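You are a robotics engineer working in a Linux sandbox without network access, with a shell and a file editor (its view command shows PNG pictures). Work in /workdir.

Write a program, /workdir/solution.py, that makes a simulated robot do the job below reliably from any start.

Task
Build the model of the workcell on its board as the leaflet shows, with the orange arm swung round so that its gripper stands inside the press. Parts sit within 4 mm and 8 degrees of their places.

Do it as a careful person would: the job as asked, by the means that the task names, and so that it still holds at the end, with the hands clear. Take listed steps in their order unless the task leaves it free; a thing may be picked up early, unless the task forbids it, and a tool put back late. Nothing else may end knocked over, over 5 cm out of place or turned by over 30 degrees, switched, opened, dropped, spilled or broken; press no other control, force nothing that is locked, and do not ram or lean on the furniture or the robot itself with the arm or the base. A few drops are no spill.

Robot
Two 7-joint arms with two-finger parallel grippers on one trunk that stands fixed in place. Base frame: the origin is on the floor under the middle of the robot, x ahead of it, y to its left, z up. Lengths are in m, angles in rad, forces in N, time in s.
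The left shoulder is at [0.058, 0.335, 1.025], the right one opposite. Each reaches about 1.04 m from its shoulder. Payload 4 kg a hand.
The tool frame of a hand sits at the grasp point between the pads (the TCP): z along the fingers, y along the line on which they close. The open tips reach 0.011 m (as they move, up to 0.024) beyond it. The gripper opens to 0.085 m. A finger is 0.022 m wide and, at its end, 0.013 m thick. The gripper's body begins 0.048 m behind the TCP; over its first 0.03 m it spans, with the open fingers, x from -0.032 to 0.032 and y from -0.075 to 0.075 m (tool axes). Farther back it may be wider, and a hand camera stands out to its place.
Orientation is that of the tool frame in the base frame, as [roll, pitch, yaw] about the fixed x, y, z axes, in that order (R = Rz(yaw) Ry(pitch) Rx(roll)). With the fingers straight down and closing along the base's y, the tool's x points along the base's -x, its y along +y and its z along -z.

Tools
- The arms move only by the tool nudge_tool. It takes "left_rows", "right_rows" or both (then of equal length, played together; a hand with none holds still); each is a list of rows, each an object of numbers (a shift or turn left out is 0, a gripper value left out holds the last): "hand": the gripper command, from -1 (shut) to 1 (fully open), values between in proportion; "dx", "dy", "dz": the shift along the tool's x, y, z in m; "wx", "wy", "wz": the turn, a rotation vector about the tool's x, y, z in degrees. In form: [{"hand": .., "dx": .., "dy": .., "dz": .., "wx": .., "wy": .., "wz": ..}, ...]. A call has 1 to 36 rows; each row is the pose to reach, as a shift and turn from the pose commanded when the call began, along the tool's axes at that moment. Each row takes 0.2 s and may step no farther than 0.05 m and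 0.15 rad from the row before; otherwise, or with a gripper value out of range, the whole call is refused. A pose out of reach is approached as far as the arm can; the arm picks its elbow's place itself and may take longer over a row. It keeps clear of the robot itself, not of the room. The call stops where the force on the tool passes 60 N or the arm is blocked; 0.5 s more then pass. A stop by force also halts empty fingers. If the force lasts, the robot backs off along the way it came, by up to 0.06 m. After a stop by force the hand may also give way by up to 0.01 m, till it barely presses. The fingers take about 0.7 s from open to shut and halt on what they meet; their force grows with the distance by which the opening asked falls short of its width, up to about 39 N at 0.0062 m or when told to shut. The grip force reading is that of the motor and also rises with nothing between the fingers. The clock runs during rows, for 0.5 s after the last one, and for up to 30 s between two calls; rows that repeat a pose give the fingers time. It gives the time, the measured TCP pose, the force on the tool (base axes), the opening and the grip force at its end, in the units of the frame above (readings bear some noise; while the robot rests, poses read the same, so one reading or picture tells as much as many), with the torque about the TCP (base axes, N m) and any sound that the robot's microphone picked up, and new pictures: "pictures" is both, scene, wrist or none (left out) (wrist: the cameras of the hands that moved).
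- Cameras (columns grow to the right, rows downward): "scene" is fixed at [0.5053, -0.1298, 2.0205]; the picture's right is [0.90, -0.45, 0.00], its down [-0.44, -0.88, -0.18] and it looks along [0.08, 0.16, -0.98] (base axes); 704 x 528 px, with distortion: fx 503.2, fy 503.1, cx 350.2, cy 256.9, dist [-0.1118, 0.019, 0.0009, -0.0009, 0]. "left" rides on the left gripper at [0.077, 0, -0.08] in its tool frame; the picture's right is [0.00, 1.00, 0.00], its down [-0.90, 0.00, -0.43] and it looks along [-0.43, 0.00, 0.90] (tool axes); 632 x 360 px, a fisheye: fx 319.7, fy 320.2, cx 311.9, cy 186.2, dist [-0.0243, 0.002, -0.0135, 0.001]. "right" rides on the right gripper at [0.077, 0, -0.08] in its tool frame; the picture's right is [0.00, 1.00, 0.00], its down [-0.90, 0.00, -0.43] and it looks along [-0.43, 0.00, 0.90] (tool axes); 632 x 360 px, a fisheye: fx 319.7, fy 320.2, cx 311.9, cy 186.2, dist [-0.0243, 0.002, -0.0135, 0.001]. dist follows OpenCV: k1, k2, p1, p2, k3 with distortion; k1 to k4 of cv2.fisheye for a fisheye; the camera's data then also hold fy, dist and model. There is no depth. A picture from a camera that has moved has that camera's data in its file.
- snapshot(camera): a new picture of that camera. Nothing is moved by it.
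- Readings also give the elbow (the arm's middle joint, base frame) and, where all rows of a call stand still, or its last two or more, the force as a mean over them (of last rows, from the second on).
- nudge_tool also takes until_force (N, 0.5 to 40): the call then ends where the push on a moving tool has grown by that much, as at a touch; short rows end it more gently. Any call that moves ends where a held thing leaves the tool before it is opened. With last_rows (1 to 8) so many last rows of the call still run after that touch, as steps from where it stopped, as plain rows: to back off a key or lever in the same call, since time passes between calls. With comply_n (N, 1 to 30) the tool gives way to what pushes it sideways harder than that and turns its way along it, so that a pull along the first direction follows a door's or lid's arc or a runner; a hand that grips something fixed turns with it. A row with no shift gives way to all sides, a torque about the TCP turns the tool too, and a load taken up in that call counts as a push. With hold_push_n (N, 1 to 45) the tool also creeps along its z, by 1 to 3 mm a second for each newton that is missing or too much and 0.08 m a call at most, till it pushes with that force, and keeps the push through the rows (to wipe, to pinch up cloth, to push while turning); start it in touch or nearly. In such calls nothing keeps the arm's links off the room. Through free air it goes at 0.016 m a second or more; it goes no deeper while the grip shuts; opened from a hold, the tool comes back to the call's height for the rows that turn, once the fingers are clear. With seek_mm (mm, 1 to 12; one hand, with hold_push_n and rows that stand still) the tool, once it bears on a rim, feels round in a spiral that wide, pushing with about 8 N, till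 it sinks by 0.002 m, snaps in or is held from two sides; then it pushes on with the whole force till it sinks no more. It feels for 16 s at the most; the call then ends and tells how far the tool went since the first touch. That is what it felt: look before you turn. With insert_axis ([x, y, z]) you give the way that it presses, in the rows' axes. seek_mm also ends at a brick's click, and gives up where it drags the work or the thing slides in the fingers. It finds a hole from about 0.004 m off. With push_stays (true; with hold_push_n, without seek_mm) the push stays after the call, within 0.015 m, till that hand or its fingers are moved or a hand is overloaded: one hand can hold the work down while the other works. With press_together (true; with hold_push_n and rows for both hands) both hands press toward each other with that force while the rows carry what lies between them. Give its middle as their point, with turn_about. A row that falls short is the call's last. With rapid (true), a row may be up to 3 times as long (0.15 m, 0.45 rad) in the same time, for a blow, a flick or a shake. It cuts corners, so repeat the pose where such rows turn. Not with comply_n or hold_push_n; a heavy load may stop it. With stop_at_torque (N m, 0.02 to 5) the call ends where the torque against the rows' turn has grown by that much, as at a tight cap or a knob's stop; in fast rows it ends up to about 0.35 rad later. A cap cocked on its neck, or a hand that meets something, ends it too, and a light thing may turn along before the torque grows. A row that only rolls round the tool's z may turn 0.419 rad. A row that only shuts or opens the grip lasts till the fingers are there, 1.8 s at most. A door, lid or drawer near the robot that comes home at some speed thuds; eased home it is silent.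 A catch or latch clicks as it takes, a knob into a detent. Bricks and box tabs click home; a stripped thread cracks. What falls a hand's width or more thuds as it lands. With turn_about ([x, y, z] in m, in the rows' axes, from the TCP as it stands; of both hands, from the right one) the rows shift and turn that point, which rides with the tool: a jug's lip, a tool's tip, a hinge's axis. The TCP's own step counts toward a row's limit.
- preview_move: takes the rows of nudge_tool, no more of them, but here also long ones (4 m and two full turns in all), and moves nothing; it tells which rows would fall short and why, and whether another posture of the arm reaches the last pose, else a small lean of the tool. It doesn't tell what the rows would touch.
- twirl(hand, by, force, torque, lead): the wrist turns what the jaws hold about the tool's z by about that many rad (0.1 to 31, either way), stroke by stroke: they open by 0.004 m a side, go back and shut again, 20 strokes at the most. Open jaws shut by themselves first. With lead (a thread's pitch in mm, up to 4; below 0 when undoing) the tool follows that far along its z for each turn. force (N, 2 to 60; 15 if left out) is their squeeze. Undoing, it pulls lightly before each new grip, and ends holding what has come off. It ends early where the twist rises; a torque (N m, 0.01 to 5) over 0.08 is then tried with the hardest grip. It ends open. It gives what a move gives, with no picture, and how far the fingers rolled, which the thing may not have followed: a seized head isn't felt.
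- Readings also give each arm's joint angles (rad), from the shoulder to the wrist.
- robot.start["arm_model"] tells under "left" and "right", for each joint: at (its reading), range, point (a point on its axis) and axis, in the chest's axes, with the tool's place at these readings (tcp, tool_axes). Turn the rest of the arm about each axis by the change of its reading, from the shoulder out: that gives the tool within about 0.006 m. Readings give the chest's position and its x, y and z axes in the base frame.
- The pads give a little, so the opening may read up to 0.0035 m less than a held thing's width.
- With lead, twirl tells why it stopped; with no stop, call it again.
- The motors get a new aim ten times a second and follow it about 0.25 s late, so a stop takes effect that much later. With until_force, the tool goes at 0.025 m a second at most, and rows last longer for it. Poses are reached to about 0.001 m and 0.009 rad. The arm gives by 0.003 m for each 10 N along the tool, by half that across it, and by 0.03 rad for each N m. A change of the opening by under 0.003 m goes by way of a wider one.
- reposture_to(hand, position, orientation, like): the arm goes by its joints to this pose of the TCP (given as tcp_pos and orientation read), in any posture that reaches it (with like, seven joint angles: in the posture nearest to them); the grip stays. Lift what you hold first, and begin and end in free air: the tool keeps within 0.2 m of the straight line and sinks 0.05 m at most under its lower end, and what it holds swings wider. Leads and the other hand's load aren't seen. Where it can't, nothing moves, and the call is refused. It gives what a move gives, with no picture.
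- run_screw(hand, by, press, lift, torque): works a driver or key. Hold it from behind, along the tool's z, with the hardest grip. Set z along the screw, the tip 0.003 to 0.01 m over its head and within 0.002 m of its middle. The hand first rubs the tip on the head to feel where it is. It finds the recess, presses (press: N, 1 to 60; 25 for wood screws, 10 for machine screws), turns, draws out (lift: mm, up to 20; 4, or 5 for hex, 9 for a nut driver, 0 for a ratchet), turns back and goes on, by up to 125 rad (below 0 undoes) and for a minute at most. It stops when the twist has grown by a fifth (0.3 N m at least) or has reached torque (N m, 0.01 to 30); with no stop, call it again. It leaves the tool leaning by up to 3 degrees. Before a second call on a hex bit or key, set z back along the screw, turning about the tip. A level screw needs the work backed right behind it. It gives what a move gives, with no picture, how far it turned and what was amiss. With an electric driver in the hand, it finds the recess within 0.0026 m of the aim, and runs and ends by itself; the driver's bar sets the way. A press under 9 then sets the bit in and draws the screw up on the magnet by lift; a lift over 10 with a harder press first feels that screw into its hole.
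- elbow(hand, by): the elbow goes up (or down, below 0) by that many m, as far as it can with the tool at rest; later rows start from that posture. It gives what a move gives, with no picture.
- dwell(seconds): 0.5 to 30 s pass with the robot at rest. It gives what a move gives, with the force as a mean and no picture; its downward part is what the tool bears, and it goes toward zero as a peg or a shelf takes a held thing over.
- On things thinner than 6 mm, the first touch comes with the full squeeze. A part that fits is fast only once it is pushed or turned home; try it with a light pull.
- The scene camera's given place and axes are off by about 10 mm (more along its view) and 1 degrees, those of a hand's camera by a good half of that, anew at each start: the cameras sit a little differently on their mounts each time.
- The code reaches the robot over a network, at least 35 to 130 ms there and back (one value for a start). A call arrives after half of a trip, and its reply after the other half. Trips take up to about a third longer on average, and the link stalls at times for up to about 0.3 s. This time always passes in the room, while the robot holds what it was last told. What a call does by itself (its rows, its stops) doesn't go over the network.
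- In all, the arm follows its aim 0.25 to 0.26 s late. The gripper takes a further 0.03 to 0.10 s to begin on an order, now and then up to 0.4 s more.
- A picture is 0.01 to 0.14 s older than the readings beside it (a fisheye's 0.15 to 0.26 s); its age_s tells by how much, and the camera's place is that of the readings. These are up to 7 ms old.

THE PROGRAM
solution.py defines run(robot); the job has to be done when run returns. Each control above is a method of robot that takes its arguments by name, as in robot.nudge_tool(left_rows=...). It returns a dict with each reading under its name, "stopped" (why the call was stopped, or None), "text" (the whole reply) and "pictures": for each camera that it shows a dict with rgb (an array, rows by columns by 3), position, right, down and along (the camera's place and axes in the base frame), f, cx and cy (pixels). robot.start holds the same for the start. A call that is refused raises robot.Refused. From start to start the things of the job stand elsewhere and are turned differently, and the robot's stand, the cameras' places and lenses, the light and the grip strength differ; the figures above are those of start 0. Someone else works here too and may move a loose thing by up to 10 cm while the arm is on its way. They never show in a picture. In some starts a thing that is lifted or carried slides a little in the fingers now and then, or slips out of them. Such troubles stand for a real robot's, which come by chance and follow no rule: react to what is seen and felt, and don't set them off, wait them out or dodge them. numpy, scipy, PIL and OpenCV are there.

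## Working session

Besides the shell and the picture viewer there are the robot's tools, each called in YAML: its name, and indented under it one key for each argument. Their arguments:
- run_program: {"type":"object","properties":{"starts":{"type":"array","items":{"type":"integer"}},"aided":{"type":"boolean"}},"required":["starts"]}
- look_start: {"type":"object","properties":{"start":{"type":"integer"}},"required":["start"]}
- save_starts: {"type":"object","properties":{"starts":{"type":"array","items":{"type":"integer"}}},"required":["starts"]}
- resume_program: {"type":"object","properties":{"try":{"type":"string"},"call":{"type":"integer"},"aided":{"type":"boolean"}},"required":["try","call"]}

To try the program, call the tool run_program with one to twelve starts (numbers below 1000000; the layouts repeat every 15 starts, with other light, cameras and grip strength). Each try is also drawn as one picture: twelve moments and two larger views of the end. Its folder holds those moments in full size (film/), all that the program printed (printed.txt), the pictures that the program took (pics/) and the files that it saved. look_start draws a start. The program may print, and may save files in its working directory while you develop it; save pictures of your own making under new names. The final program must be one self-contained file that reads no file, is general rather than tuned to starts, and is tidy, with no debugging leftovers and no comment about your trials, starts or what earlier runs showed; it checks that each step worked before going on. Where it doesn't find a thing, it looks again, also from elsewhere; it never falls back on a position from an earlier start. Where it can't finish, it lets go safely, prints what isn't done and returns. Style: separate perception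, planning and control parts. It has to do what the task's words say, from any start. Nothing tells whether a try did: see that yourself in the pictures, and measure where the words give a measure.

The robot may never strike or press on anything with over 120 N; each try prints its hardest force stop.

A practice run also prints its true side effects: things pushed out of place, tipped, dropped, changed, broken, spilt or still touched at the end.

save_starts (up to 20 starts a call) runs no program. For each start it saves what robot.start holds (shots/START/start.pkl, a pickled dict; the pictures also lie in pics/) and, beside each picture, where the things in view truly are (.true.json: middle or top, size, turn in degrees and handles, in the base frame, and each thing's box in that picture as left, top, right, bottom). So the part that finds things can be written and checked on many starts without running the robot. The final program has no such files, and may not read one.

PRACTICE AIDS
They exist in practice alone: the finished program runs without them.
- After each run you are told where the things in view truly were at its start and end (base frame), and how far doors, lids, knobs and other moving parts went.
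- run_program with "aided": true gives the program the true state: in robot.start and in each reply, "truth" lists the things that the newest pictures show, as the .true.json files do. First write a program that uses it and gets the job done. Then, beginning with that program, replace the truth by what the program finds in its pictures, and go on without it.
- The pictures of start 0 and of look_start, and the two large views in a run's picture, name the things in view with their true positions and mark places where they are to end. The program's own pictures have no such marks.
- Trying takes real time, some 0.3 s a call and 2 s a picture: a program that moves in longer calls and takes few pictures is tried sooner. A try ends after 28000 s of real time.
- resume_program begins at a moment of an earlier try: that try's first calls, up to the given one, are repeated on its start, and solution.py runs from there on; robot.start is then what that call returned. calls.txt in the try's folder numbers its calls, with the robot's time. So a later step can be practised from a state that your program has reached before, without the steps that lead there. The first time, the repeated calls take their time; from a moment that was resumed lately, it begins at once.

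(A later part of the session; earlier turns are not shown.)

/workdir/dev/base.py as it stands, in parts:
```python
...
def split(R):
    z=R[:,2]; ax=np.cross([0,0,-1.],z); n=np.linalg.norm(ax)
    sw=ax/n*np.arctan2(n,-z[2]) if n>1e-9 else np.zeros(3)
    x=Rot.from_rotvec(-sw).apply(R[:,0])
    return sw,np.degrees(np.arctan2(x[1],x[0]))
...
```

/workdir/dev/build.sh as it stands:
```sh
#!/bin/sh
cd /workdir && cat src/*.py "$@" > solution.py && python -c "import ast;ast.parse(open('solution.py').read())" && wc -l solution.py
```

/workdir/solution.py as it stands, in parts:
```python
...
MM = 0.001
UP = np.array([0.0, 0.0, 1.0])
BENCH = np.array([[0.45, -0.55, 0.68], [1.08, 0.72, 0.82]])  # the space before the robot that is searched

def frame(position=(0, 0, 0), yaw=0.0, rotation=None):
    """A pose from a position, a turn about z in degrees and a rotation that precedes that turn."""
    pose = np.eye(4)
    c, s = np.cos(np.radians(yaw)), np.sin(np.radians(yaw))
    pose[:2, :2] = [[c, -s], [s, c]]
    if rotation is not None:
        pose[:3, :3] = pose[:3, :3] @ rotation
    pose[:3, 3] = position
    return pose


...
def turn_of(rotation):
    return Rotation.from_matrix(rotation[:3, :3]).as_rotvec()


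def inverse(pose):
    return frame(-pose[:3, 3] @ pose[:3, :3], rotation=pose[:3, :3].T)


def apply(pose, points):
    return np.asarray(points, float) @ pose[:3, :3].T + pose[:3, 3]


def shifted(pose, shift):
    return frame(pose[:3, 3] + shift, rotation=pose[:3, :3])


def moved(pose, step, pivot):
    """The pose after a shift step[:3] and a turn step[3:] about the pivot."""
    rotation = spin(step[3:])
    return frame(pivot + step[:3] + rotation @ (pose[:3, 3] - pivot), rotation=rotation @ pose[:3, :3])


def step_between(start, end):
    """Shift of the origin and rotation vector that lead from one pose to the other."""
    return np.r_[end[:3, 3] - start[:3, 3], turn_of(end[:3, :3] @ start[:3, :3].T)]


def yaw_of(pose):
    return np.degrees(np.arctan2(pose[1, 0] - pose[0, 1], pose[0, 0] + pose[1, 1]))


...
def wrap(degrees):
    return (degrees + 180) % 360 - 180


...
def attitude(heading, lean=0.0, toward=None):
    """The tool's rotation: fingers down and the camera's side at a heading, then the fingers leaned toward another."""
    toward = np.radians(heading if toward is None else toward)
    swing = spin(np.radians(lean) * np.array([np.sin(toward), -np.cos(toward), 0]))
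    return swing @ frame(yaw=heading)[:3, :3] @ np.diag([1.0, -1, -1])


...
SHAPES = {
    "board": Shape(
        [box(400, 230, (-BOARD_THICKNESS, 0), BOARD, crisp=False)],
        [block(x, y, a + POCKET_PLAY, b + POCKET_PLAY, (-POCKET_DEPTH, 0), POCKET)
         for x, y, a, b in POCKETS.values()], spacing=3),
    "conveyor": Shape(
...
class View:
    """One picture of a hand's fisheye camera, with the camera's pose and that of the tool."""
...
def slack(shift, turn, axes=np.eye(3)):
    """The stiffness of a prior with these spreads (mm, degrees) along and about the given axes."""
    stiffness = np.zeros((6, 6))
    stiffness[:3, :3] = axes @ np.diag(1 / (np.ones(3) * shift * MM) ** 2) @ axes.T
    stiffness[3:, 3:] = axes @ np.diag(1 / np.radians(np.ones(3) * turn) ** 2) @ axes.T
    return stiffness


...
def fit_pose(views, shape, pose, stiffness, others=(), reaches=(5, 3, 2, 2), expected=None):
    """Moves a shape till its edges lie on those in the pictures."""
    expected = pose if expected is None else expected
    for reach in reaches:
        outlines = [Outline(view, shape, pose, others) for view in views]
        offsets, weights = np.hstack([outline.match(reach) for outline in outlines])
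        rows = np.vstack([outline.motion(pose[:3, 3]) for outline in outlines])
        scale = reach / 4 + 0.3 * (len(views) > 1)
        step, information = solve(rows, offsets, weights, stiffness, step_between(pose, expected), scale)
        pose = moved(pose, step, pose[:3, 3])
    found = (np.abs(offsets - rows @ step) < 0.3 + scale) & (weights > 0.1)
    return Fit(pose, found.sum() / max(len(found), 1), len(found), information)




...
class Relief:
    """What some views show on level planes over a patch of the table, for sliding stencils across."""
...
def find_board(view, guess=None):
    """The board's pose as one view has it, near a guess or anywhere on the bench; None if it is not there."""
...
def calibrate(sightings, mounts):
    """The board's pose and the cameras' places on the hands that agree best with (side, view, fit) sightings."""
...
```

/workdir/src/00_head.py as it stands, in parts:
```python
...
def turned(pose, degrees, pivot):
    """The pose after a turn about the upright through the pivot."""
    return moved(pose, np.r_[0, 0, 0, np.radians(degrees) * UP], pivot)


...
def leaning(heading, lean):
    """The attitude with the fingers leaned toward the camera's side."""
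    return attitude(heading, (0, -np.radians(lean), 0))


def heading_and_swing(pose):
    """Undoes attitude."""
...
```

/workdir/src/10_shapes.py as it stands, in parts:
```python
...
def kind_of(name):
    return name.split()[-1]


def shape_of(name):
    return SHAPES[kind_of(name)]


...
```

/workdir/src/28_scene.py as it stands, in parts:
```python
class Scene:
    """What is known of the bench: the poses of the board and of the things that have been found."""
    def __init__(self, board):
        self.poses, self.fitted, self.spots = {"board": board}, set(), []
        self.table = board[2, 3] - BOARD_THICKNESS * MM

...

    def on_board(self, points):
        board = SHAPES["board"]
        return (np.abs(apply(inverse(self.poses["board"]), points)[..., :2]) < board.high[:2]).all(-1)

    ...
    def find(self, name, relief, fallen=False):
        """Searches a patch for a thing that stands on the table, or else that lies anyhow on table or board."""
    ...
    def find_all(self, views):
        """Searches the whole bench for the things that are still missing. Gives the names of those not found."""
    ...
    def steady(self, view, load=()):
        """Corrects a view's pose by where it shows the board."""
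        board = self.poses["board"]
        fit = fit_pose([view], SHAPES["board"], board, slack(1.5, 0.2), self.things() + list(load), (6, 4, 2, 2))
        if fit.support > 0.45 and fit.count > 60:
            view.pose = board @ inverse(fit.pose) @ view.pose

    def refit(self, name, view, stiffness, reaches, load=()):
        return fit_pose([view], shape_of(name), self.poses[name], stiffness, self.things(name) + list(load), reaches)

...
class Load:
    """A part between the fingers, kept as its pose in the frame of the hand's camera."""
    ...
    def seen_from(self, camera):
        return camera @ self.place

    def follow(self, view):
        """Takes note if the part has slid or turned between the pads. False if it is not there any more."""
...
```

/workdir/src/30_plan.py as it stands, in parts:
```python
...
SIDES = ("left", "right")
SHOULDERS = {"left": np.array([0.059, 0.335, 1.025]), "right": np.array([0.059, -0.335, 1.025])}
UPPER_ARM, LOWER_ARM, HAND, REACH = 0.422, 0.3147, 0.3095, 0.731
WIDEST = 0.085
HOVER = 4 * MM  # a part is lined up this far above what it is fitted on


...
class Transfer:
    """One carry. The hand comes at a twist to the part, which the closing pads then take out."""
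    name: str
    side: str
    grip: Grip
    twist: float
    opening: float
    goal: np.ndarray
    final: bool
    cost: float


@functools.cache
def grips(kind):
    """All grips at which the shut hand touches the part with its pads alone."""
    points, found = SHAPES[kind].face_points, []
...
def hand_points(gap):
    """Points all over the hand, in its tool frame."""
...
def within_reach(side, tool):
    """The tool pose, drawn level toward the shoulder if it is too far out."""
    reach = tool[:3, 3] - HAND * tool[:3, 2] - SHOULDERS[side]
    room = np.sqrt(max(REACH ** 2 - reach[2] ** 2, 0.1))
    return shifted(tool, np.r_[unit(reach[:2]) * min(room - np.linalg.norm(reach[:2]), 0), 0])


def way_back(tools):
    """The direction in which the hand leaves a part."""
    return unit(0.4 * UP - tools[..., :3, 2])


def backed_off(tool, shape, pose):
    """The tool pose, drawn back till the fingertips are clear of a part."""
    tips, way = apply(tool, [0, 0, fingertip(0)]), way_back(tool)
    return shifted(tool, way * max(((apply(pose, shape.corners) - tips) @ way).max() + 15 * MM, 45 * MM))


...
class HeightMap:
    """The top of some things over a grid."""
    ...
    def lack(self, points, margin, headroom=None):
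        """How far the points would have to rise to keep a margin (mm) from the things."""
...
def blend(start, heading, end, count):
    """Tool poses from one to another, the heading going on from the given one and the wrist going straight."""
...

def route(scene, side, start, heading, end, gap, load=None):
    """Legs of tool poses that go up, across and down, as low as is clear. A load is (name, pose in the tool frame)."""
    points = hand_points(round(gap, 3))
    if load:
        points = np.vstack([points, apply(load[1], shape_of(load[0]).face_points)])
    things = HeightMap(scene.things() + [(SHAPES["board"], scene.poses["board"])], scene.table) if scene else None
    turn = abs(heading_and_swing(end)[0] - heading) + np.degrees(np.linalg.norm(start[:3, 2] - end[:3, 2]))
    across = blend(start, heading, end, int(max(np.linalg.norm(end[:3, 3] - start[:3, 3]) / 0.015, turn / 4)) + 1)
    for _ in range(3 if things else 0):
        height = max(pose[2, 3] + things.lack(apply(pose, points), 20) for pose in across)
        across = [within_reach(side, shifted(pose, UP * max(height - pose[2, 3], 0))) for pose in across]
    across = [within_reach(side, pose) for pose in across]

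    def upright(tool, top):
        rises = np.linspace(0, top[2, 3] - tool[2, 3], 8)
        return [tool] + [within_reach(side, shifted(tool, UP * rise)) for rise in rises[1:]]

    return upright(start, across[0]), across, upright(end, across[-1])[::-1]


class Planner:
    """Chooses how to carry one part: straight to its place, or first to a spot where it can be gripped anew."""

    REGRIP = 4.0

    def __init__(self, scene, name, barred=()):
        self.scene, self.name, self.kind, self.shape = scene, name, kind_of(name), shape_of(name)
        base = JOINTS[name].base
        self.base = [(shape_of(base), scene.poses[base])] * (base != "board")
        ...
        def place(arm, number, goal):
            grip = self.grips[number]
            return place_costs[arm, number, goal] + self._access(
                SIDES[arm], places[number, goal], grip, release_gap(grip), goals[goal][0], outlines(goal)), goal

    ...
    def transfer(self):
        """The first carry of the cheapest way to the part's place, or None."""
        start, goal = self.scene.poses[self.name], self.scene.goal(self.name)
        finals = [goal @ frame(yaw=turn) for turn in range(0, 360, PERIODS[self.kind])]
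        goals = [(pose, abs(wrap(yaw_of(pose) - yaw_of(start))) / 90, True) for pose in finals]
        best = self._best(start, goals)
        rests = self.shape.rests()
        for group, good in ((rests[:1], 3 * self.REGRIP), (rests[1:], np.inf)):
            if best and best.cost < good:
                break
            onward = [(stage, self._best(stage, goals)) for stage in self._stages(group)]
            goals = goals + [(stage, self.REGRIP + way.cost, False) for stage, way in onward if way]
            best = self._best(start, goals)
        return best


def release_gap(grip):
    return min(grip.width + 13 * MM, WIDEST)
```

```bash
cd /workdir && python - <<'E'
s=open('/workdir/src/30_plan.py').read()
s=s.replace('''HOVER = 4 * MM  # a part is lined up this far above what it is fitted on
''','')
s=s.replace('''    final: bool
    cost: float
''','''    final: bool
    cost: float

    def aligned(self, pose):
        """The part's pose once the pads have closed on it."""
        return turned(pose, self.twist, apply(pose, self.grip.spot))
''')
a=s.index('def route('); b=s.index('class Planner')
s=s[:a]+'''def obstacles(scene):
    """The top of all that is on the bench. While a part is missing, it might be anywhere."""
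    unknown = max([2 * shape_of(name).radius for name in JOINTS if name not in scene.poses and name != scene.held],
                  default=0)
    return HeightMap(scene.things() + [(SHAPES["board"], scene.poses["board"])], scene.table + min(unknown, 0.13))


def route(scene, side, start, heading, end, points):
    """Legs of tool poses that go up, across and down, as low as is clear for points that ride with the tool."""
    turn = abs(heading_and_swing(end)[0] - heading) + np.degrees(np.linalg.norm(start[:3, 2] - end[:3, 2]))
    count = int(max(np.linalg.norm(end[:3, 3] - start[:3, 3]) / 0.015, turn / 4)) + 1
    across = [within_reach(side, pose) for pose in blend(start, heading, end, count)]
    if scene:
        things = obstacles(scene)
        for _ in range(3):
            height = max(pose[2, 3] + things.lack(apply(pose, points), 20) for pose in across)
            across = [within_reach(side, shifted(pose, UP * max(height - pose[2, 3], 0))) for pose in across]

    def upright(tool, top):
        return [within_reach(side, shifted(tool, UP * rise)) for rise in np.linspace(0, top[2, 3] - tool[2, 3], 8)[1:-1]]

    legs = [[start, *upright(start, across[0]), across[0]], across, [across[-1], *upright(end, across[-1])[::-1], end]]
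    return [leg for leg in legs if leg is across or np.linalg.norm(leg[0] - leg[-1]) > MM]


def lookout(scene, side, mount, target, distance, heading=0, lean=25):
    """A free tool pose from which the hand's camera looks at a point, as nearly as the arm reaches."""
    rotation = leaning(heading, lean)
    tool = within_reach(side, frame(target - rotation @ (mount[:3, 3] + mount[:3, 2] * distance), rotation=rotation))
    rise = obstacles(scene).lack(apply(tool, hand_points(WIDEST)), 20) if scene else 0
    return within_reach(side, shifted(tool, UP * max(rise, 0)))


'''+s[b:]
s=s.replace('''            goals = goals + [(stage, self.REGRIP + way.cost, False) for stage, way in onward if way]''','''            goals = goals + [(stage, self.REGRIP + way.cost + turning(stage), False) for stage, way in onward if way]''')
s=s.replace('''        goals = [(pose, abs(wrap(yaw_of(pose) - yaw_of(start))) / 90, True) for pose in finals]
''','''
        def turning(pose):
            return np.linalg.norm(step_between(start, pose)[3:]) / 1.5

        goals = [(pose, turning(pose), True) for pose in finals]
''')
open('/workdir/src/30_plan.py','w').write(s)
s=open('/workdir/src/28_scene.py').read()
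s=s.replace('''        self.poses, self.fitted, self.spots = {"board": board}, set(), []
''','''        self.poses, self.fitted, self.held, self.spots = {"board": board}, set(), None, []
''')
s=s.replace('''    def on_board(self, points):''','''    def nearest_goal(self, name, pose):
        """Of the goals that come to the same for a symmetric part, the one that is nearest to a pose."""
        goal, period = self.goal(name), PERIODS[kind_of(name)]
        return goal @ frame(yaw=period * np.round(wrap(yaw_of(pose) - yaw_of(goal)) / period))

    def on_board(self, points):''')
open('/workdir/src/28_scene.py','w').write(s)
E
cat > src/40_control.py <<'E'


# ======================================================================================
# Control
# ======================================================================================

class Trouble(Exception):
    """A step did not work out."""


class Arm:
    """One arm with its hand and camera."""

    def __init__(self, robot, side):
        self.robot, self.side, self.sign = robot, side, 1 if side == "left" else -1
        self._read(robot.start)
        picture = robot.start["pictures"][side]
        axes = Rotation.from_matrix(np.transpose([picture["right"], picture["down"], picture["along"]]))
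        self.mount = inverse(self.tool) @ frame(picture["position"], rotation=axes.as_matrix())
        self.parked = False

    def _read(self, reply):
        rotation = Rotation.from_euler("xyz", reply[f"{self.side}_orientation"]).as_matrix()
        self.tool = frame(reply[f"{self.side}_tcp_pos"], rotation=rotation)
        self.gap, self.stopped = reply[f"{self.side}_finger_gap"], reply["stopped"]
        roll = -self.sign * np.degrees(reply[f"{self.side}_joint angles"][6])
        self.heading = roll + wrap(heading_and_swing(self.tool)[0] - roll)

    def _play(self, start, poses, gap=None, **options):
        rows = []
        for pose in poses:
            local = inverse(start) @ pose
            values = np.r_[local[:3, 3], np.degrees(turn_of(local))].tolist()
            rows.append(dict(zip(("dx", "dy", "dz", "wx", "wy", "wz"), values)))
            if gap is not None:
                rows[-1]["hand"] = float(np.clip(2 * gap / WIDEST - 1, -1, 1))
        self._read(self.robot.nudge_tool(**{f"{self.side}_rows": rows}, **options))
        self.parked = False

    def move(self, path, pace=0.04, gap=None, **options):
        """Goes through some tool poses at a pace in metres a row. False if the robot stopped on the way."""
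        path = [self.tool, *path]
        steps = [step_between(a, b) for a, b in zip(path, path[1:])]
        effort = np.cumsum([0] + [max(np.linalg.norm(step[:3]), np.linalg.norm(step[3:]) / 3.3, 1e-9) for step in steps])
        poses = []
        for mark in np.interp(np.linspace(0, effort[-1], int(effort[-1] / pace) + 2), effort, np.arange(len(path))):
            index = min(int(mark), len(steps) - 1)
            poses.append(moved(path[index], steps[index] * (mark - index), path[index][:3, 3]))
        for first in range(0, len(poses) - 1, 22):
            self._play(poses[first], poses[first + 1:first + 23], gap, **options)
            if self.stopped:
                return False
        return True

    def travel(self, scene, end, points, pace=0.04, gap=None):
        """Goes to a tool pose over the things on the bench."""
        for leg in route(scene, self.side, self.tool, self.heading, end, points):
            if not self.move(leg[1:], pace, gap):
                raise Trouble(self.stopped)
        if np.linalg.norm(self.tool - end) > 0.06 or np.linalg.norm((self.tool - end)[:3, 3]) > 8 * MM:
            self.move([end], 0.02)
            if np.linalg.norm(self.tool - end) > 0.06 or np.linalg.norm((self.tool - end)[:3, 3]) > 8 * MM:
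                raise Trouble("the arm fell short")

    def set_gap(self, gap):
        self._play(self.tool, [self.tool], gap)

    def press(self, force, **options):
        """Pushes straight down while the tool stands still."""
        self._play(self.tool, [self.tool] * 6, hold_push_n=force, insert_axis=(-self.tool[2, :3]).tolist(), **options)

    def look(self):
        self._read(self.robot.dwell(seconds=0.5))
        picture = self.robot.snapshot(camera=self.side)["pictures"][self.side]
        return View(picture, self.tool, self.gap, self.tool @ self.mount)

    def park(self, scene):
        if not self.parked:
            self.travel(scene, frame((0.42, self.sign * 0.45, 1.1), rotation=attitude(0)), hand_points(WIDEST))
            self.parked = True


class Builder:
    """Surveys the bench, then fits the parts one after the other and checks each."""

    ATTEMPTS = 7

    def __init__(self, robot):
        self.arms = {side: Arm(robot, side) for side in SIDES}
        self.scene, self.load, self.last_seen = None, None, {}

    def _use(self, side):
        """One arm works at a time; the other waits aside."""
        self.arms[SIDES[1 - SIDES.index(side)]].park(self.scene)
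        return self.arms[side]

    def _view(self, side, target, distance, heading=0, lean=25):
        arm = self._use(side)
        pose = lookout(self.scene, side, arm.mount, np.asarray(target), distance, heading, lean)
        arm.travel(self.scene, pose, hand_points(WIDEST), gap=WIDEST)
        return arm.look()

    # ---- finding things

    def _first_sight(self):
        """Looks along the bench till the board shows."""
        middle = BENCH.mean(0)
        for side, x, y in (("left", -0.08, 0.1), ("left", 0, 0.35), ("right", -0.08, -0.1), ("right", 0, -0.35)):
            view = self._view(side, middle + [x, y, 0], 0.35)
            fit = find_board(view)
            if fit:
                return side, view, fit
        raise Trouble("the board was not found")

    def _sweep(self, side, centre):
        """Views of one arm's half of the bench, from above."""
        sign = self.arms[side].sign
        return [self._view(side, centre + [x, sign * y, 0], 0.32) for x, y in ((-0.1, 0.29), (0.02, 0.42), (0.18, 0.3))]

    def survey(self):
        """Finds the board, calibrates both cameras on it and finds the parts."""
        side, view, first = self._first_sight()
        centre, taken = first.pose[:3, 3], [(side, view)]
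        for side in sorted(SIDES, key=lambda other: other != side):
            sign = self.arms[side].sign
            views = [self._view(side, centre + [0, sign * 0.08, 0], 0.35)] if side != taken[0][0] else []
            views += self._sweep(side, centre)
            views.append(self._view(side, centre + [0, sign * 0.05, 0], 0.3, -sign * 80, 55))
            views.append(self._view(side, centre + [0, sign * 0.07, 0], 0.26, sign * 80, -10))
            taken += [(side, view) for view in views]
        sightings = [(side, view, fit) for side, view in taken if (fit := find_board(view, first.pose))]
        board, mounts = calibrate(sightings, {side: arm.mount for side, arm in self.arms.items()})
        for side, view in taken:
            self.arms[side].mount, view.pose = mounts[side], view.tool @ mounts[side]
        self.scene = Scene(board)
        self.scene.find_all([view for _, view in taken])

    def _lose(self, name, place=None):
        pose = self.scene.poses.pop(name, None)
        self.scene.fitted.discard(name)
        self.last_seen[name] = apply(pose, shape_of(name).middle) if place is None else place

    def _search(self, name):
        """Looks for a part around where it was last seen, then all over the bench."""
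        scene, centre, views = self.scene, self.scene.poses["board"][:3, 3], []
        if name in self.last_seen:
            near = np.r_[self.last_seen[name][:2], scene.table]
            side = "left" if near[1] > 0 else "right"
            for x, y in ((-0.06, -0.05), (0.05, 0.05), (0.08, -0.08), (-0.08, 0.08)):
                views.append(self._view(side, near + [x, y, 0], 0.32))
                if len(views) % 2 == 0 and scene.find(name, Relief(views, near[:2] - 0.16, near[:2] + 0.16, 0.12), True):
                    return
        for side in SIDES:
            views += self._sweep(side, centre)
            views += [self._view(side, centre + [x, self.arms[side].sign * 0.08, 0], 0.32) for x in (-0.07, 0.12)]
        if not scene.find(name, Relief(views, *BENCH[:, :2], 0.12, 3 * MM), True):
            raise Trouble(f"the {name} was not found")

    def _watch(self, view, load=()):
        """Takes note of loose parts that are no longer where they were."""
        gone = self.scene.gone(view, load)
        for name in gone:
            self._lose(name)
        return gone

    # ---- one carry

    def _take(self, arm, transfer):
        scene, name, grip, shape = self.scene, transfer.name, transfer.grip, shape_of(transfer.name)
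        for _ in range(3):
            pose = scene.poses[name]
            back = backed_off(transfer.aligned(pose) @ grip.pose, shape, pose)
            arm.travel(scene, within_reach(arm.side, back), hand_points(round(transfer.opening, 3)), gap=transfer.opening)
            view = arm.look()
            if gone := self._watch(view):
                raise Trouble(f"not where it was: {', '.join(gone)}")
            fit = scene.refit(name, view, slack([3, 3, 0.5], [0.2, 0.2, 3]), (10, 6, 4, 2, 2))
            if fit.support < 0.45:
                self._lose(name)
                raise Trouble("it does not show where it was")
            scene.poses[name] = fit.pose
            if np.linalg.norm(apply(fit.pose, grip.spot) - apply(pose, grip.spot)) < 5 * MM:
                break
        pose = transfer.aligned(scene.poses[name])
        tool = pose @ grip.pose
        back = shifted(tool, way_back(tool) * (arm.tool - tool)[2, 3] / way_back(tool)[2])
        if not arm.move([within_reach(arm.side, back), tool], 0.02, until_force=7):
            arm.move([back], 0.02)
            self._lose(name)
            raise Trouble("the fingers met something")
        arm.set_gap(0)
        load = Load(name, arm.look(), pose, scene.things(name))
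        if abs(arm.gap - grip.width) > 5 * MM or load.support < 0.4:
            arm.set_gap(transfer.opening)
            arm.move([back], 0.02)
            self._lose(name)
            raise Trouble("the grip missed")
        self.load, scene.held = load, name
        self.home = scene.poses.pop(name), arm.tool

    def _held(self, arm):
        """The load's pose in the tool frame."""
        return self.load.seen_from(arm.mount)

    def _carry(self, arm, pose):
        held = self._held(arm)
        points = np.vstack([hand_points(round(arm.gap, 3)), apply(held, self.load.shape.face_points)])
        arm.travel(self.scene, within_reach(arm.side, pose @ inverse(held)), points, 0.025)

    def _measure(self, arm, transfer):
        """The load's pose and its goal, as one picture shows them."""
        scene, name, view = self.scene, transfer.name, arm.look()
        if not self.load.follow(view):
            raise Trouble("it is not in the hand")
        scene.steady(view, [(self.load.shape, self.load.seen_from(view.pose))])
        pose = self.load.seen_from(view.pose)
        if not transfer.final:
            return pose, transfer.goal
        base = JOINTS[name].base
        if base != "board":
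            fit = scene.refit(base, view, slack([0.5, 0.5, 0.3], [0.1, 0.1, 1]), (4, 3, 2, 2), [(self.load.shape, pose)])
            if fit.support > 0.5:
                scene.poses[base] = fit.pose
        return pose, scene.nearest_goal(name, pose)

    def _line_up(self, arm, transfer, height, turn=0.0):
        """Brings the load to a height above its goal. Gives the tool pose that would seat it."""
        for look in range(4):
            pose, goal = self._measure(arm, transfer)
            step = step_between(pose, turned(goal, turn, goal[:3, 3]))
            if np.linalg.norm(step[3:5]) < np.radians(0.6):
                step[3:5] = 0
            seated = moved(shifted(arm.tool, np.zeros(3)), step, pose[:3, 3])
            errors = np.linalg.norm(step[:2]) + self.load.shape.radius * np.linalg.norm(step[3:]) / 2
            if look == 3 or (errors < 1.3 * MM and abs(step[2] + height) < 3 * MM):
                break
            above = shifted(seated, UP * max(-step[2], height + 3 * MM))
            if not arm.move([above, shifted(seated, UP * height)], 0.003):
                raise Trouble(arm.stopped)
        return seated

    def _insert(self, arm, transfer):
        """Lowers the load into its place; where it catches, feels for the way in or lines it up anew."""
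        name, depth = transfer.name, JOINTS[transfer.name].depth * MM
        for turn in np.degrees(np.array([0, 1, -1, 2, -2]) * 0.7 * MM / self.load.shape.radius):
            seated = self._line_up(arm, transfer, depth + 3 * MM, turn)
            start = shifted(seated, UP * (arm.tool[2, 3] - seated[2, 3] - 1.5 * MM))
            if name == "gripper":
                arm.move([start, seated], 0.002, until_force=3)
            else:
                arm.move([start, shifted(seated, -3 * MM * UP)], 0.002, until_force=5)
                if arm.tool[2, 3] - seated[2, 3] > 1.5 * MM:
                    arm.press(8, seek_mm=4)
            if arm.tool[2, 3] - seated[2, 3] < 2.5 * MM:
                return
            if not arm.move([shifted(arm.tool, UP * (seated[2, 3] + depth + 8 * MM - arm.tool[2, 3]))], 0.005):
                raise Trouble(arm.stopped)
        raise Trouble("it does not go in")

    def _release(self, arm, grip, pose):
        arm.set_gap(release_gap(grip))
        name, self.load, self.scene.held = self.load.name, None, None
        self.scene.poses[name] = pose
        arm.move([within_reach(arm.side, backed_off(arm.tool, shape_of(name), pose))], 0.015)

    def _put(self, arm, transfer):
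        name = transfer.name
        self._carry(arm, shifted(transfer.goal, UP * (14 + JOINTS[name].depth * transfer.final) * MM))
        if transfer.final:
            self._insert(arm, transfer)
            self._release(arm, transfer.grip, self.scene.nearest_goal(name, transfer.goal))
            self._check(name, arm.look())
        else:
            arm.move([shifted(self._line_up(arm, transfer, 5 * MM), -3 * MM * UP)], 0.003, until_force=3)
            self._release(arm, transfer.grip, arm.tool @ self._held(arm))

    def _check(self, name, view):
        """Counts a part as fitted if the view shows it in its place."""
        self.scene.steady(view)
        goal = self.scene.nearest_goal(name, self.scene.poses[name])
        fit = self.scene.refit(name, view, slack([1.5, 1.5, 0.4], [0.2, 0.2, 2]), (6, 4, 2, 2))
        step = step_between(goal, fit.pose)
        if fit.support < 0.45 or np.linalg.norm(step[:3]) > 3 * MM or np.linalg.norm(step[3:]) > np.radians(5):
            self._lose(name)
            raise Trouble("it does not sit in its place")
        self.scene.poses[name] = fit.pose
        self.scene.fitted.add(name)
        print(f"{name}: fitted, {np.linalg.norm(step[:3]) / MM:.1f} mm and {np.degrees(step[5]):.1f} degrees off")

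    def _recover(self, arm, transfer):
        """After a trouble: a part that is still held goes back to where it stood, one that has slipped is missing."""
        if self.load is None:
            return
        name = self.load.name
        if arm.gap > transfer.grip.width - 5 * MM and self.load.follow(arm.look()):
            home = transfer.aligned(self.home[0])
            self._carry(arm, shifted(home, 14 * MM * UP))
            arm.move([shifted(arm.tool, -18 * MM * UP)], 0.003, until_force=3)
            self._release(arm, transfer.grip, home)
        else:
            self.load = self.scene.held = None
            self._lose(name, arm.tool[:3, 3])
            arm.set_gap(release_gap(transfer.grip))

    def fit(self, name):
        """Fetches and fits one part. False if that fails for good."""
        barred = []
        for _ in range(self.ATTEMPTS):
            transfer = None
            try:
                for missing in [other for other in JOINTS if other not in self.scene.poses]:
                    self._search(missing)
                transfer = Planner(self.scene, name, barred).transfer()
                if transfer is None:
                    print(f"{name}: no way to grip it was found")
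                    return False
                arm = self._use(transfer.side)
                self._take(arm, transfer)
                self._put(arm, transfer)
            except Trouble as trouble:
                print(f"{name}: {trouble}")
                if transfer:
                    self._recover(self.arms[transfer.side], transfer)
            if name in self.scene.fitted:
                return True
        return False

    def build(self):
        self.survey()
        for name in JOINTS:
            if not self.fit(name):
                break

    def finish(self):
        for arm in self.arms.values():
            arm.park(self.scene)


def run(robot):
    builder = Builder(robot)
    try:
        builder.build()
    except Trouble as trouble:
        print(trouble)
    builder.finish()
    undone = [name for name in JOINTS if not builder.scene or name not in builder.scene.fitted]
    print(f"Not fitted: {', '.join(undone)}" if undone else "The model is built.")
E
cat > dev/trace.py <<'E'


import pickle as _pk, time as _tm, traceback as _tb
np.set_printoptions(suppress=True,precision=2,linewidth=220)
_T={'t':0,'n':0,'pic':0,'views':[]}; _log=open('trace.txt','w'); _print=print
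def _say(*a): _print(f"[{_T['n']:3d} {_T['t']:5.1f}]",*a,file=_log,flush=True)
def print(*a): _print(*a); _say('**',*a)
def _wrap(cls,name,after):
    old=getattr(cls,name)
    def new(self,*a,**k):
        r=old(self,*a,**k); after(self,r,*a,**k); return r
    setattr(cls,name,new)
class _Rob:
    def __init__(s,r): s.r=r; s.start=r.start; s.Refused=r.Refused
    def __getattr__(s,n):
        def f(**k):
            r=getattr(s.r,n)(**k); _T['n']+=1; _T['t']=r.get('t',_T['t']); _T['truth']=r.get('truth') or _T.get('truth')
            side='left' if 'left_rows' in k else 'right'
            extra=[l for l in r['text'].split('\n') if l and not l.startswith(('left_','right_','chest','t:','truth')) and not l.startswith('done')]
            if n=='nudge_tool' and (r['stopped'] or 'hold_push_n' in k or 'until_force' in k or any(w in ' '.join(extra) for w in ('reach','short','sound','click','thud'))):
                _say('  call',{a:b for a,b in k.items() if 'rows' not in a and 'axis' not in a},np.array(r[side+'_tcp_pos'])*1e3,'F',r[side+'_force'],'M',r[side+'_torque'],'gap',r[side+'_finger_gap'],' | '.join(extra)[:330])
            return r
        return f
def _d(a,b): s=step_between(a,b); return np.r_[s[:3]*1e3,np.degrees(s[3:])]
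def _look(s,v): _T['views'].append(dict(n=_T['n'],side=s.side,rgb=v.rgb,f=v.focal,c=v.centre,bend=v.bend,tool=v.tool,gap=v.gap,view=v,truth=_T.get('truth'),poses=dict(_B.scene.poses) if _B.scene else None,load=(_B.load.name,_B.load.place) if _B.load else None))
_wrap(Arm,'look',_look)
_fp=fit_pose
def fit_pose(views,shape,pose,*a,**k):
    f=_fp(views,shape,pose,*a,**k); import sys; who=sys._getframe(1).f_code.co_name; who2=sys._getframe(2).f_code.co_name
    if who in('steady','follow') or (who=='refit' and who2!='gone'): _say('  fit',who,who2,[n for n in SHAPES if SHAPES[n] is shape][0],f'{f.support:.2f}/{f.count}',_d(pose,f.pose))
    return f
_wrap(Load,'__init__',lambda s,r,name,view,exp,o:_say('load',name,f'{s.support:.2f} gap {view.gap*1e3:.1f}',_d(exp,s.seen_from(view.pose)),'in tool',(inverse(view.tool)@s.seen_from(view.pose))[:3,3]*1e3))
_wrap(Builder,'_measure',lambda s,r,*a:_say(' measure',_d(r[1],r[0])))
_wrap(Builder,'_line_up',lambda s,r,*a:_say(' seated tool',r[:3,3]*1e3))
_wrap(Builder,'survey',lambda s,r:_say('survey',{n:(p[:3,3]*1e3).round(1).tolist()+[round(float(yaw_of(p)),1)] for n,p in s.scene.poses.items()}))
_wrap(Scene,'find',lambda s,r,n,rel,fallen=False:fallen and _say('find',n,r,*((s.poses[n][:3,3]*1e3,s.poses[n][:3,2],yaw_of(s.poses[n])) if r else ())))
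def _plan(s,t):
    if t is None: return _say('plan none')
    P=s.scene.poses[s.name]; a=t.aligned(P)@t.grip.pose; b=t.goal@t.grip.pose; d=lambda T:np.linalg.norm(T[:3,3]-HAND*T[:3,2]-SHOULDERS[t.side])*1e3
    _say('PLAN',s.name,t.side,f"c{t.cost:.1f} w{t.grip.width*1e3:.0f} s{t.grip.spot*1e3} tw{t.twist} lean{np.degrees(np.arccos(min(1,-a[2,2])))*np.sign(a[2,0]):.0f} h{heading_and_swing(a)[0]:.0f}>{heading_and_swing(b)[0]:.0f} r{d(a):.0f}>{d(b):.0f} final {t.final}")
_wrap(Planner,'transfer',_plan)
_bi=Builder.__init__
def _init(s,r):
    global _B; _B=s; _bi(s,r)
Builder.__init__=_init
_run=run
def run(robot):
    try: _run(_Rob(robot))
    except Exception: print(_tb.format_exc()[-900:])
    finally:
        for d in _T['views']: d['pose']=d.pop('view').pose
        _pk.dump(dict(views=_T['views'],mounts={k:a.mount for k,a in _B.arms.items()}),open('log.pkl','wb')); _print('cpu',round(_tm.process_time()))
E
dev/build.sh dev/trace.py && python -c "
import os; os.chdir('/tmp'); exec(open('/workdir/solution.py').read())"
```

```text
1557 solution.py
```

```bash
cd /workdir && wc -l src/*.py dev/trace.py
```

```text
  103 src/00_head.py
  257 src/10_shapes.py
  198 src/20_see.py
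  138 src/25_search.py
  133 src/28_scene.py
  329 src/30_plan.py
  347 src/40_control.py
   52 dev/trace.py
 1557 total
```

run_program:
  starts: [0,3,5]
  aided: true

```text
start 0: the program ran to its end; ended at 512 s after 285 calls; force stops 0; side effects: none; picture: runs/011_start0/film.png
truly, at the start (base frame, m): model press middle [0.74, 0.423, 0.8], turned -82.0 degrees; model press crown middle [0.608, 0.517, 0.75], turned -55.0 degrees; model cabinet middle [0.59, 0.399, 0.76], turned -61.0 degrees; model vat middle [0.739, 0.533, 0.789], turned -76.0 degrees; model conveyor middle [0.635, -0.348, 0.767], turned -105.0 degrees; model fence middle [0.853, 0.43, 0.79], turned -97.0 degrees; model fence middle [0.835, -0.199, 0.79], turned -78.0 degrees; model pedestal middle [0.586, -0.149, 0.761], turned -88.0 degrees; orange model arm middle [0.62, -0.217, 0.777], turned -68.0 degrees; orange model forearm middle [0.689, -0.219, 0.748], turned -74.0 degrees; model gripper middle [0.767, -0.226, 0.746], turned -79.0 degrees; layout board middle [0.685, 0.11, 0.747], turned -90.0 degrees
truly, at the end (base frame, m): model press middle [0.641, 0.238, 0.806], turned -90.0 degrees; model press crown middle [0.608, 0.517, 0.75], turned -55.0 degrees; model cabinet middle [0.59, 0.399, 0.76], turned -61.0 degrees; model vat middle [0.747, 0.238, 0.795], turned -89.0 degrees; model conveyor middle [0.685, -0.049, 0.773], turned -90.0 degrees; model fence middle [0.78, 0.145, 0.796], turned -90.0 degrees; model fence middle [0.781, 0.04, 0.796], turned -90.0 degrees; model pedestal middle [0.64, 0.075, 0.767], turned -90.0 degrees; orange model arm middle [0.64, 0.079, 0.806], turned -91.0 degrees; orange model forearm middle [0.641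, 0.131, 0.832], turned -91.0 degrees; model gripper middle [0.643, 0.219, 0.828], turned -91.0 degrees
conveyor: fitted, 0.6 mm and 0.0 degrees off
press: fitted, 0.3 mm and -0.1 degrees off
vat: fitted, 0.3 mm and 0.7 degrees off
right fence: fitted, 1.4 mm and -0.6 degrees off
left fence: fitted, 0.9 mm and -0.2 degrees off
pedestal: fitted, 0.7 mm and -0.4 degrees off
arm: fitted, 0.4 mm and -0.5 degrees off
forearm: fitted, 0.7 mm and -1.5 degrees off
gripper: it does not sit in its place
gripper: no way to grip it was found
Not fitted: gripper, crown, cabinet
cpu 156

start 3: the program ran to its end; ended at 547 s after 336 calls; force stops 0; side effects: none; picture: runs/011_start3/film.png
truly, at the start (base frame, m): model press middle [0.727, 0.389, 0.8], turned -117.0 degrees; model press crown middle [0.624, 0.531, 0.75], turned -120.0 degrees; model cabinet middle [0.637, 0.391, 0.76], turned -88.0 degrees; model vat middle [0.764, 0.493, 0.789], turned -128.0 degrees; model conveyor middle [0.65, -0.347, 0.767], turned -73.0 degrees; model fence middle [0.836, 0.434, 0.79], turned -77.0 degrees; model fence middle [0.853, -0.117, 0.79], turned -97.0 degrees; model pedestal middle [0.612, -0.158, 0.761], turned -100.0 degrees; orange model arm middle [0.624, -0.224, 0.777], turned -80.0 degrees; orange model forearm middle [0.702, -0.191, 0.748], turned -98.0 degrees; model gripper middle [0.766, -0.224, 0.746], turned -82.0 degrees; layout board middle [0.685, 0.11, 0.747], turned -90.0 degrees
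truly, at the end (base frame, m): model press middle [0.638, 0.238, 0.806], turned -90.0 degrees; model press crown middle [0.638, 0.238, 0.868], turned -90.0 degrees; model cabinet middle [0.638, 0.238, 0.891], turned -90.0 degrees; model vat middle [0.746, 0.238, 0.795], turned -90.0 degrees; model conveyor middle [0.685, -0.048, 0.773], turned -90.0 degrees; model fence middle [0.779, 0.136, 0.8], turned -90.0 degrees; model fence middle [0.779, 0.04, 0.796], turned -90.0 degrees; model pedestal middle [0.639, 0.075, 0.767], turned -90.0 degrees; orange model arm middle [0.639, 0.078, 0.806], turned -90.0 degrees; orange model forearm middle [0.639, 0.131, 0.832], turned -90.0 degrees; model gripper middle [0.639, 0.219, 0.828], turned -90.0 degrees
conveyor: fitted, 0.5 mm and 0.1 degrees off
press: fitted, 0.4 mm and -0.6 degrees off
vat: fitted, 0.6 mm and -0.0 degrees off
right fence: fitted, 0.7 mm and 0.3 degrees off
left fence: it does not sit in its place
left fence: fitted, 0.7 mm and 0.1 degrees off
pedestal: fitted, 0.4 mm and 0.1 degrees off
arm: fitted, 0.2 mm and 0.1 degrees off
forearm: fitted, 1.6 mm and 0.7 degrees off
gripper: fitted, 0.9 mm and -0.0 degrees off
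crown: fitted, 0.1 mm and -0.1 degrees off
cabinet: fitted, 0.2 mm and 0.2 degrees off
The model is built.
cpu 71

start 5: the program ran to its end; ended at 502 s after 297 calls; force stops 0; side effects: none; picture: runs/011_start5/film.png
truly, at the start (base frame, m): model press middle [0.736, 0.357, 0.8], turned -97.0 degrees; model press crown middle [0.618, 0.523, 0.75], turned -72.0 degrees; model cabinet middle [0.609, 0.382, 0.76], turned -97.0 degrees; model vat middle [0.75, 0.459, 0.789], turned -86.0 degrees; model conveyor middle [0.654, -0.338, 0.767], turned -64.0 degrees; model fence middle [0.844, 0.285, 0.79], turned -117.0 degrees; model fence middle [0.835, -0.151, 0.79], turned -115.0 degrees; model pedestal middle [0.573, -0.146, 0.761], turned -82.0 degrees; orange model arm middle [0.603, -0.221, 0.777], turned -114.0 degrees; orange model forearm middle [0.679, -0.188, 0.748], turned -114.0 degrees; model gripper middle [0.754, -0.202, 0.746], turned -81.0 degrees; layout board middle [0.685, 0.11, 0.747], turned -90.0 degrees
truly, at the end (base frame, m): model press middle [0.64, 0.238, 0.806], turned -90.0 degrees; model press crown middle [0.618, 0.523, 0.75], turned -72.0 degrees; model cabinet middle [0.609, 0.382, 0.76], turned -97.0 degrees; model vat middle [0.747, 0.238, 0.795], turned -90.0 degrees; model conveyor middle [0.685, -0.048, 0.773], turned -90.0 degrees; model fence middle [0.78, 0.134, 0.8], turned 90.0 degrees; model fence middle [0.78, 0.039, 0.796], turned -90.0 degrees; model pedestal middle [0.64, 0.075, 0.767], turned -90.0 degrees; orange model arm middle [0.64, 0.078, 0.806], turned -89.0 degrees; orange model forearm middle [0.639, 0.13, 0.832], turned -89.0 degrees; model gripper middle [0.637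, 0.218, 0.828], turned -89.0 degrees
conveyor: fitted, 0.5 mm and -0.3 degrees off
press: fitted, 0.9 mm and -0.2 degrees off
vat: fitted, 0.6 mm and -0.2 degrees off
right fence: fitted, 1.3 mm and -0.2 degrees off
left fence: fitted, 1.0 mm and -0.2 degrees off
pedestal: fitted, 0.7 mm and 0.0 degrees off
arm: fitted, 0.2 mm and 1.0 degrees off
forearm: fitted, 0.7 mm and 0.5 degrees off
gripper: it does not sit in its place
gripper: no way to grip it was found
Not fitted: gripper, crown, cabinet
cpu 142
```

```bash
cd /workdir; cut -c1-260 runs/011_start5/trace.txt | sed -n '/PLAN right fence/,/PLAN pedestal/p;/PLAN forearm/,$p'
```

```text
[112 205.1] PLAN right fence right c3.4 w4 s[-15.   0.  88.] tw0 lean50 h65>90 r668>730 final True
[118 217.8]   fit refit _take fence 0.91/226 [0.56 1.11 0.12 0.04 0.03 0.21]
[119 220.7]   call {'until_force': 7} [ 825.3 -174.2  835.7] F [-0.6, -0.4, -1.1] M [0.0, 0.02, 0.0] gap 0.0265 right joints allow a turn about the tool's z of: [4.887, -1.92]
[122 222.9] load right fence 0.88 gap 4.3 [ 0.33 -2.13 -0.02  0.06  0.1   0.47] in tool [-58.58   0.44  80.89]
[127 228.8]   fit follow _measure fence 0.73/73 [ 0.01  0.    0.01 -0.01  0.    0.02]
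[127 228.8]   fit steady _measure board 0.98/458 [1.7  0.16 0.76 0.03 0.06 0.09]
[127 228.8]  measure [-0.51 -0.97 22.24  0.35 -0.28 -0.05]
[130 231.9]   fit follow _measure fence 0.63/73 [ 0.02  0.02  0.01 -0.01 -0.01  0.01]
[130 231.9]   fit steady _measure board 1.00/483 [-0.09  1.01  1.56  0.06  0.08  0.09]
[130 231.9]  measure [ 0.69  0.07 11.21  0.33 -0.3  -0.05]
[130 231.9]  seated tool [778.73  15.63 843.09]
[131 234.5]   call {'until_force': 5} [779.6  14.5 841.2] F [0.1, -0.2, 2.8] M [-0.04, 0.06, 0.0] gap 0.0043 right joints allow a turn about the tool's z of: [4.538, -1.571]
[135 237.8]   fit steady _check board 1.00/419 [-1.28  0.95 -0.26  0.05  0.06  0.08]
[135 237.8]   fit refit _check fence 0.78/186 [ 1.31  0.23  0.02  0.04 -0.37 -0.18]
[135 237.8] ** right fence: fitted, 1.3 mm and -0.2 degrees off
[135 237.8] PLAN left fence left c4.0 w4 s[15.  0. 88.] tw-10 lean35 h53>-90 r708>725 final True
[139 248.1]   fit refit _take fence 0.96/95 [-0.38 -1.32  0.06  0.08  0.09 -0.02]
[140 251.5]   call {'until_force': 7} [845.7 292.7 837.8] F [0.1, -1.3, -0.7] M [-0.02, 0.0, 0.01] gap 0.0364 left joints allow a turn about the tool's z of: [4.363, -2.094]
[143 254.5] load left fence 0.71 gap 3.9 [ 0.08 -0.12 -0.    0.12  0.1   0.51] in tool [-63.07   0.7   76.23]
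[149 267.1]   fit follow _measure fence 0.76/29 [-0.09 -0.05  0.01  0.02 -0.05 -0.03]
[149 267.1]   fit steady _measure board 0.99/454 [-0.33 -0.11 -0.79  0.02  0.09  0.1 ]
[149 267.1]  measure [ 1.09 -0.41 25.53  0.37 -0.35 -0.06]
[152 270.0]   fit follow _measure fence 0.53/30 [-0.07 -0.04  0.01  0.02 -0.05 -0.02]
[152 270.0]   fit steady _measure board 1.00/446 [ 0.01  0.06 -0.37  0.03  0.12  0.06]
[152 270.0]  measure [ 0.46 24.44 15.85 12.89 -0.63 -0.03]
[156 277.5]   fit follow _measure fence 0.55/11 [ 0.02 -0.    0.    0.    0.01  0.01]
[156 277.5]   fit steady _measure board 0.98/431 [-0.11 -0.02 -0.94  0.05 -0.02 -0.11]
[156 277.5]  measure [ 0.41  2.62  7.23  1.8   0.33 -0.01]
[159 280.5]   fit follow _measure fence 0.29/14 [ 0.01 -0.01  0.    0.    0.01  0.  ]
[159 280.5]   fit steady _measure board 0.98/420 [-0.97  0.01 -0.21  0.05  0.06  0.09]
[159 280.5]  measure [-0.33  8.78 13.64  6.86 -0.97  0.08]
[159 280.5]  seated tool [780.74 138.95 847.77]
[160 285.8]   call {'until_force': 5} [781.8 138.4 850.4] F [-0.4, 3.5, -0.1] M [0.23, 0.05, 0.0] gap 0.0039 left joints allow a turn about the tool's z of: [1.396, -4.712]
[161 287.2]   call {'until_force': 5} [781.6 137.9 845.8] F [-0.7, 1.8, 3.2] M [0.16, 0.05, 0.04] gap 0.0039 left joints allow a turn about the tool's z of: [1.222, -4.712]
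[165 290.7]   fit steady _check board 0.97/382 [-0.21  0.15  0.35 -0.04  0.04 -0.06]
[165 290.7]   fit refit _check fence 0.66/163 [-0.95 -0.05  0.05  0.    0.37 -0.25]
[165 290.7] ** left fence: fitted, 1.0 mm and -0.2 degrees off
[165 290.7] PLAN pedestal left c0.1 w44 s[ 0.   0.  16.5] tw0 lean5 h-82>-90 r684>629 final True
[209 350.4] PLAN forearm right c0.7 w19 s[0. 0. 9.] tw0 lean10 h66>90 r585>700 final True
[214 355.8]   fit refit _take forearm 0.78/313 [-0.   -0.11  0.22  0.03 -0.01 -0.11]
[215 358.3]   call {'until_force': 7} [ 661.  -227.9  767.9] F [-0.9, 0.5, -0.5] M [0.03, 0.0, 0.0] gap 0.0411 right joints allow a turn about the tool's z of: [4.712, -2.618]
[218 360.3] load forearm 0.71 gap 20.3 [ 0.94 -0.34  0.56  0.01  0.02 -0.03] in tool [-0.47  0.55 28.42]
[223 367.1]   fit follow _measure forearm 0.56/200 [-0.01  0.03  0.   -0.   -0.01 -0.04]
[223 367.1]   fit steady _measure board 0.99/274 [ 1.24  1.19  0.44  0.02 -0.1   0.03]
[223 367.1]   fit refit _measure arm 0.62/21 [-0.02  0.18 -0.01 -0.   -0.   -0.02]
[223 367.1]  measure [-0.26 -0.01 30.89  2.53  0.11 -0.24]
[226 371.4]   fit follow _measure forearm 0.74/213 [ 0.01 -0.02  0.04  0.01  0.   -0.02]
[226 371.4]   fit steady _measure board 0.99/273 [ 0.86 -0.11  0.61  0.01 -0.11  0.02]
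[226 371.4]   fit refit _measure arm 0.74/27 [-0.03  0.16 -0.01 -0.    0.   -0.04]
[226 371.4]  measure [ 0.6  -0.72 20.98  0.08  0.   -0.24]
[226 371.4]  seated tool [639.71  86.42 852.92]
[227 374.9]   call {'until_force': 5} [640.5  88.2 853.6] F [-0.1, 0.0, -0.3] M [0.0, -0.03, 0.03] gap 0.0203 right joints allow a turn about the tool's z of: [4.189, -2.269] | stopped in row 13 (right hand): the force on the tool changed by as much as was ask
[231 378.1]   fit steady _check board 0.99/272 [ 0.4   0.3   0.42  0.07 -0.08  0.02]
[231 378.1]   fit refit _check forearm 0.68/304 [-0.01  0.65  0.31  0.01 -0.    0.46]
[231 378.1] ** forearm: fitted, 0.7 mm and 0.5 degrees off
[231 378.1] PLAN gripper right c2.1 w18 s[0. 0. 8.] tw0 lean20 h99>90 r719>718 final True
[235 383.6]   fit refit _take gripper 0.95/297 [ 0.59  2.23  0.14  0.03 -0.    0.09]
[236 386.2]   call {'until_force': 7} [ 760.2 -242.1  768.2] F [-0.7, -0.4, -0.5] M [-0.01, 0.03, 0.01] gap 0.0396 right joints allow a turn about the tool's z of: [4.887, -1.396]
[239 388.4] load gripper 0.89 gap 17.9 [-0.73 -0.49  0.35  0.03  0.    0.21] in tool [-3.5   0.7  30.11]
[244 396.7]   fit follow _measure gripper 0.78/295 [ 0.01 -0.05 -0.02 -0.01  0.   -0.  ]
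[244 396.7]   fit steady _measure board 0.99/178 [ 0.71 -0.24  0.04 -0.   -0.01  0.05]
[244 396.7]   fit refit _measure forearm 0.76/25 [-0.08  0.32 -0.04 -0.01 -0.    0.31]
[244 396.7]  measure [ 1.07 -0.67 26.13  0.28  0.28 -0.38]
[247 399.9]   fit follow _measure gripper 0.73/295 [ 0.03 -0.04 -0.01 -0.01  0.   -0.  ]
[247 399.9]   fit steady _measure board 0.99/171 [ 0.44 -0.04  0.63  0.02 -0.02  0.06]
[247 399.9]   fit refit _measure forearm 0.70/33 [-0.15  0.32 -0.05 -0.01 -0.    0.14]
[247 399.9]  measure [-0.29 -0.11 15.68  0.31  0.23  0.1 ]
[247 399.9]  seated tool [637.28 176.41 858.62]
[248 402.7]   call {'until_force': 3} [637.3 176.9 858.4] F [0.3, -0.1, 1.3] M [-0.02, 0.01, -0.01] gap 0.0179 right joints allow a turn about the tool's z of: [4.189, -2.269]
[252 406.2]   fit steady _check board 1.00/164 [-0.48  0.84  0.47  0.02  0.    0.04]
[252 406.2]   fit refit _check gripper 0.39/298 [-0.67 -1.15 -0.09 -0.02 -0.    0.46]
[252 406.2] ** gripper: it does not sit in its place
[259 416.7] find gripper False
[265 424.7] find gripper False
[296 467.1] find gripper True [577.92  56.13 765.62] [ 1.   -0.02 -0.04] -92.21787067089694
[296 467.1] plan none
[296 467.1] ** gripper: no way to grip it was found
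[297 501.7] ** Not fitted: gripper, crown, cabinet
```

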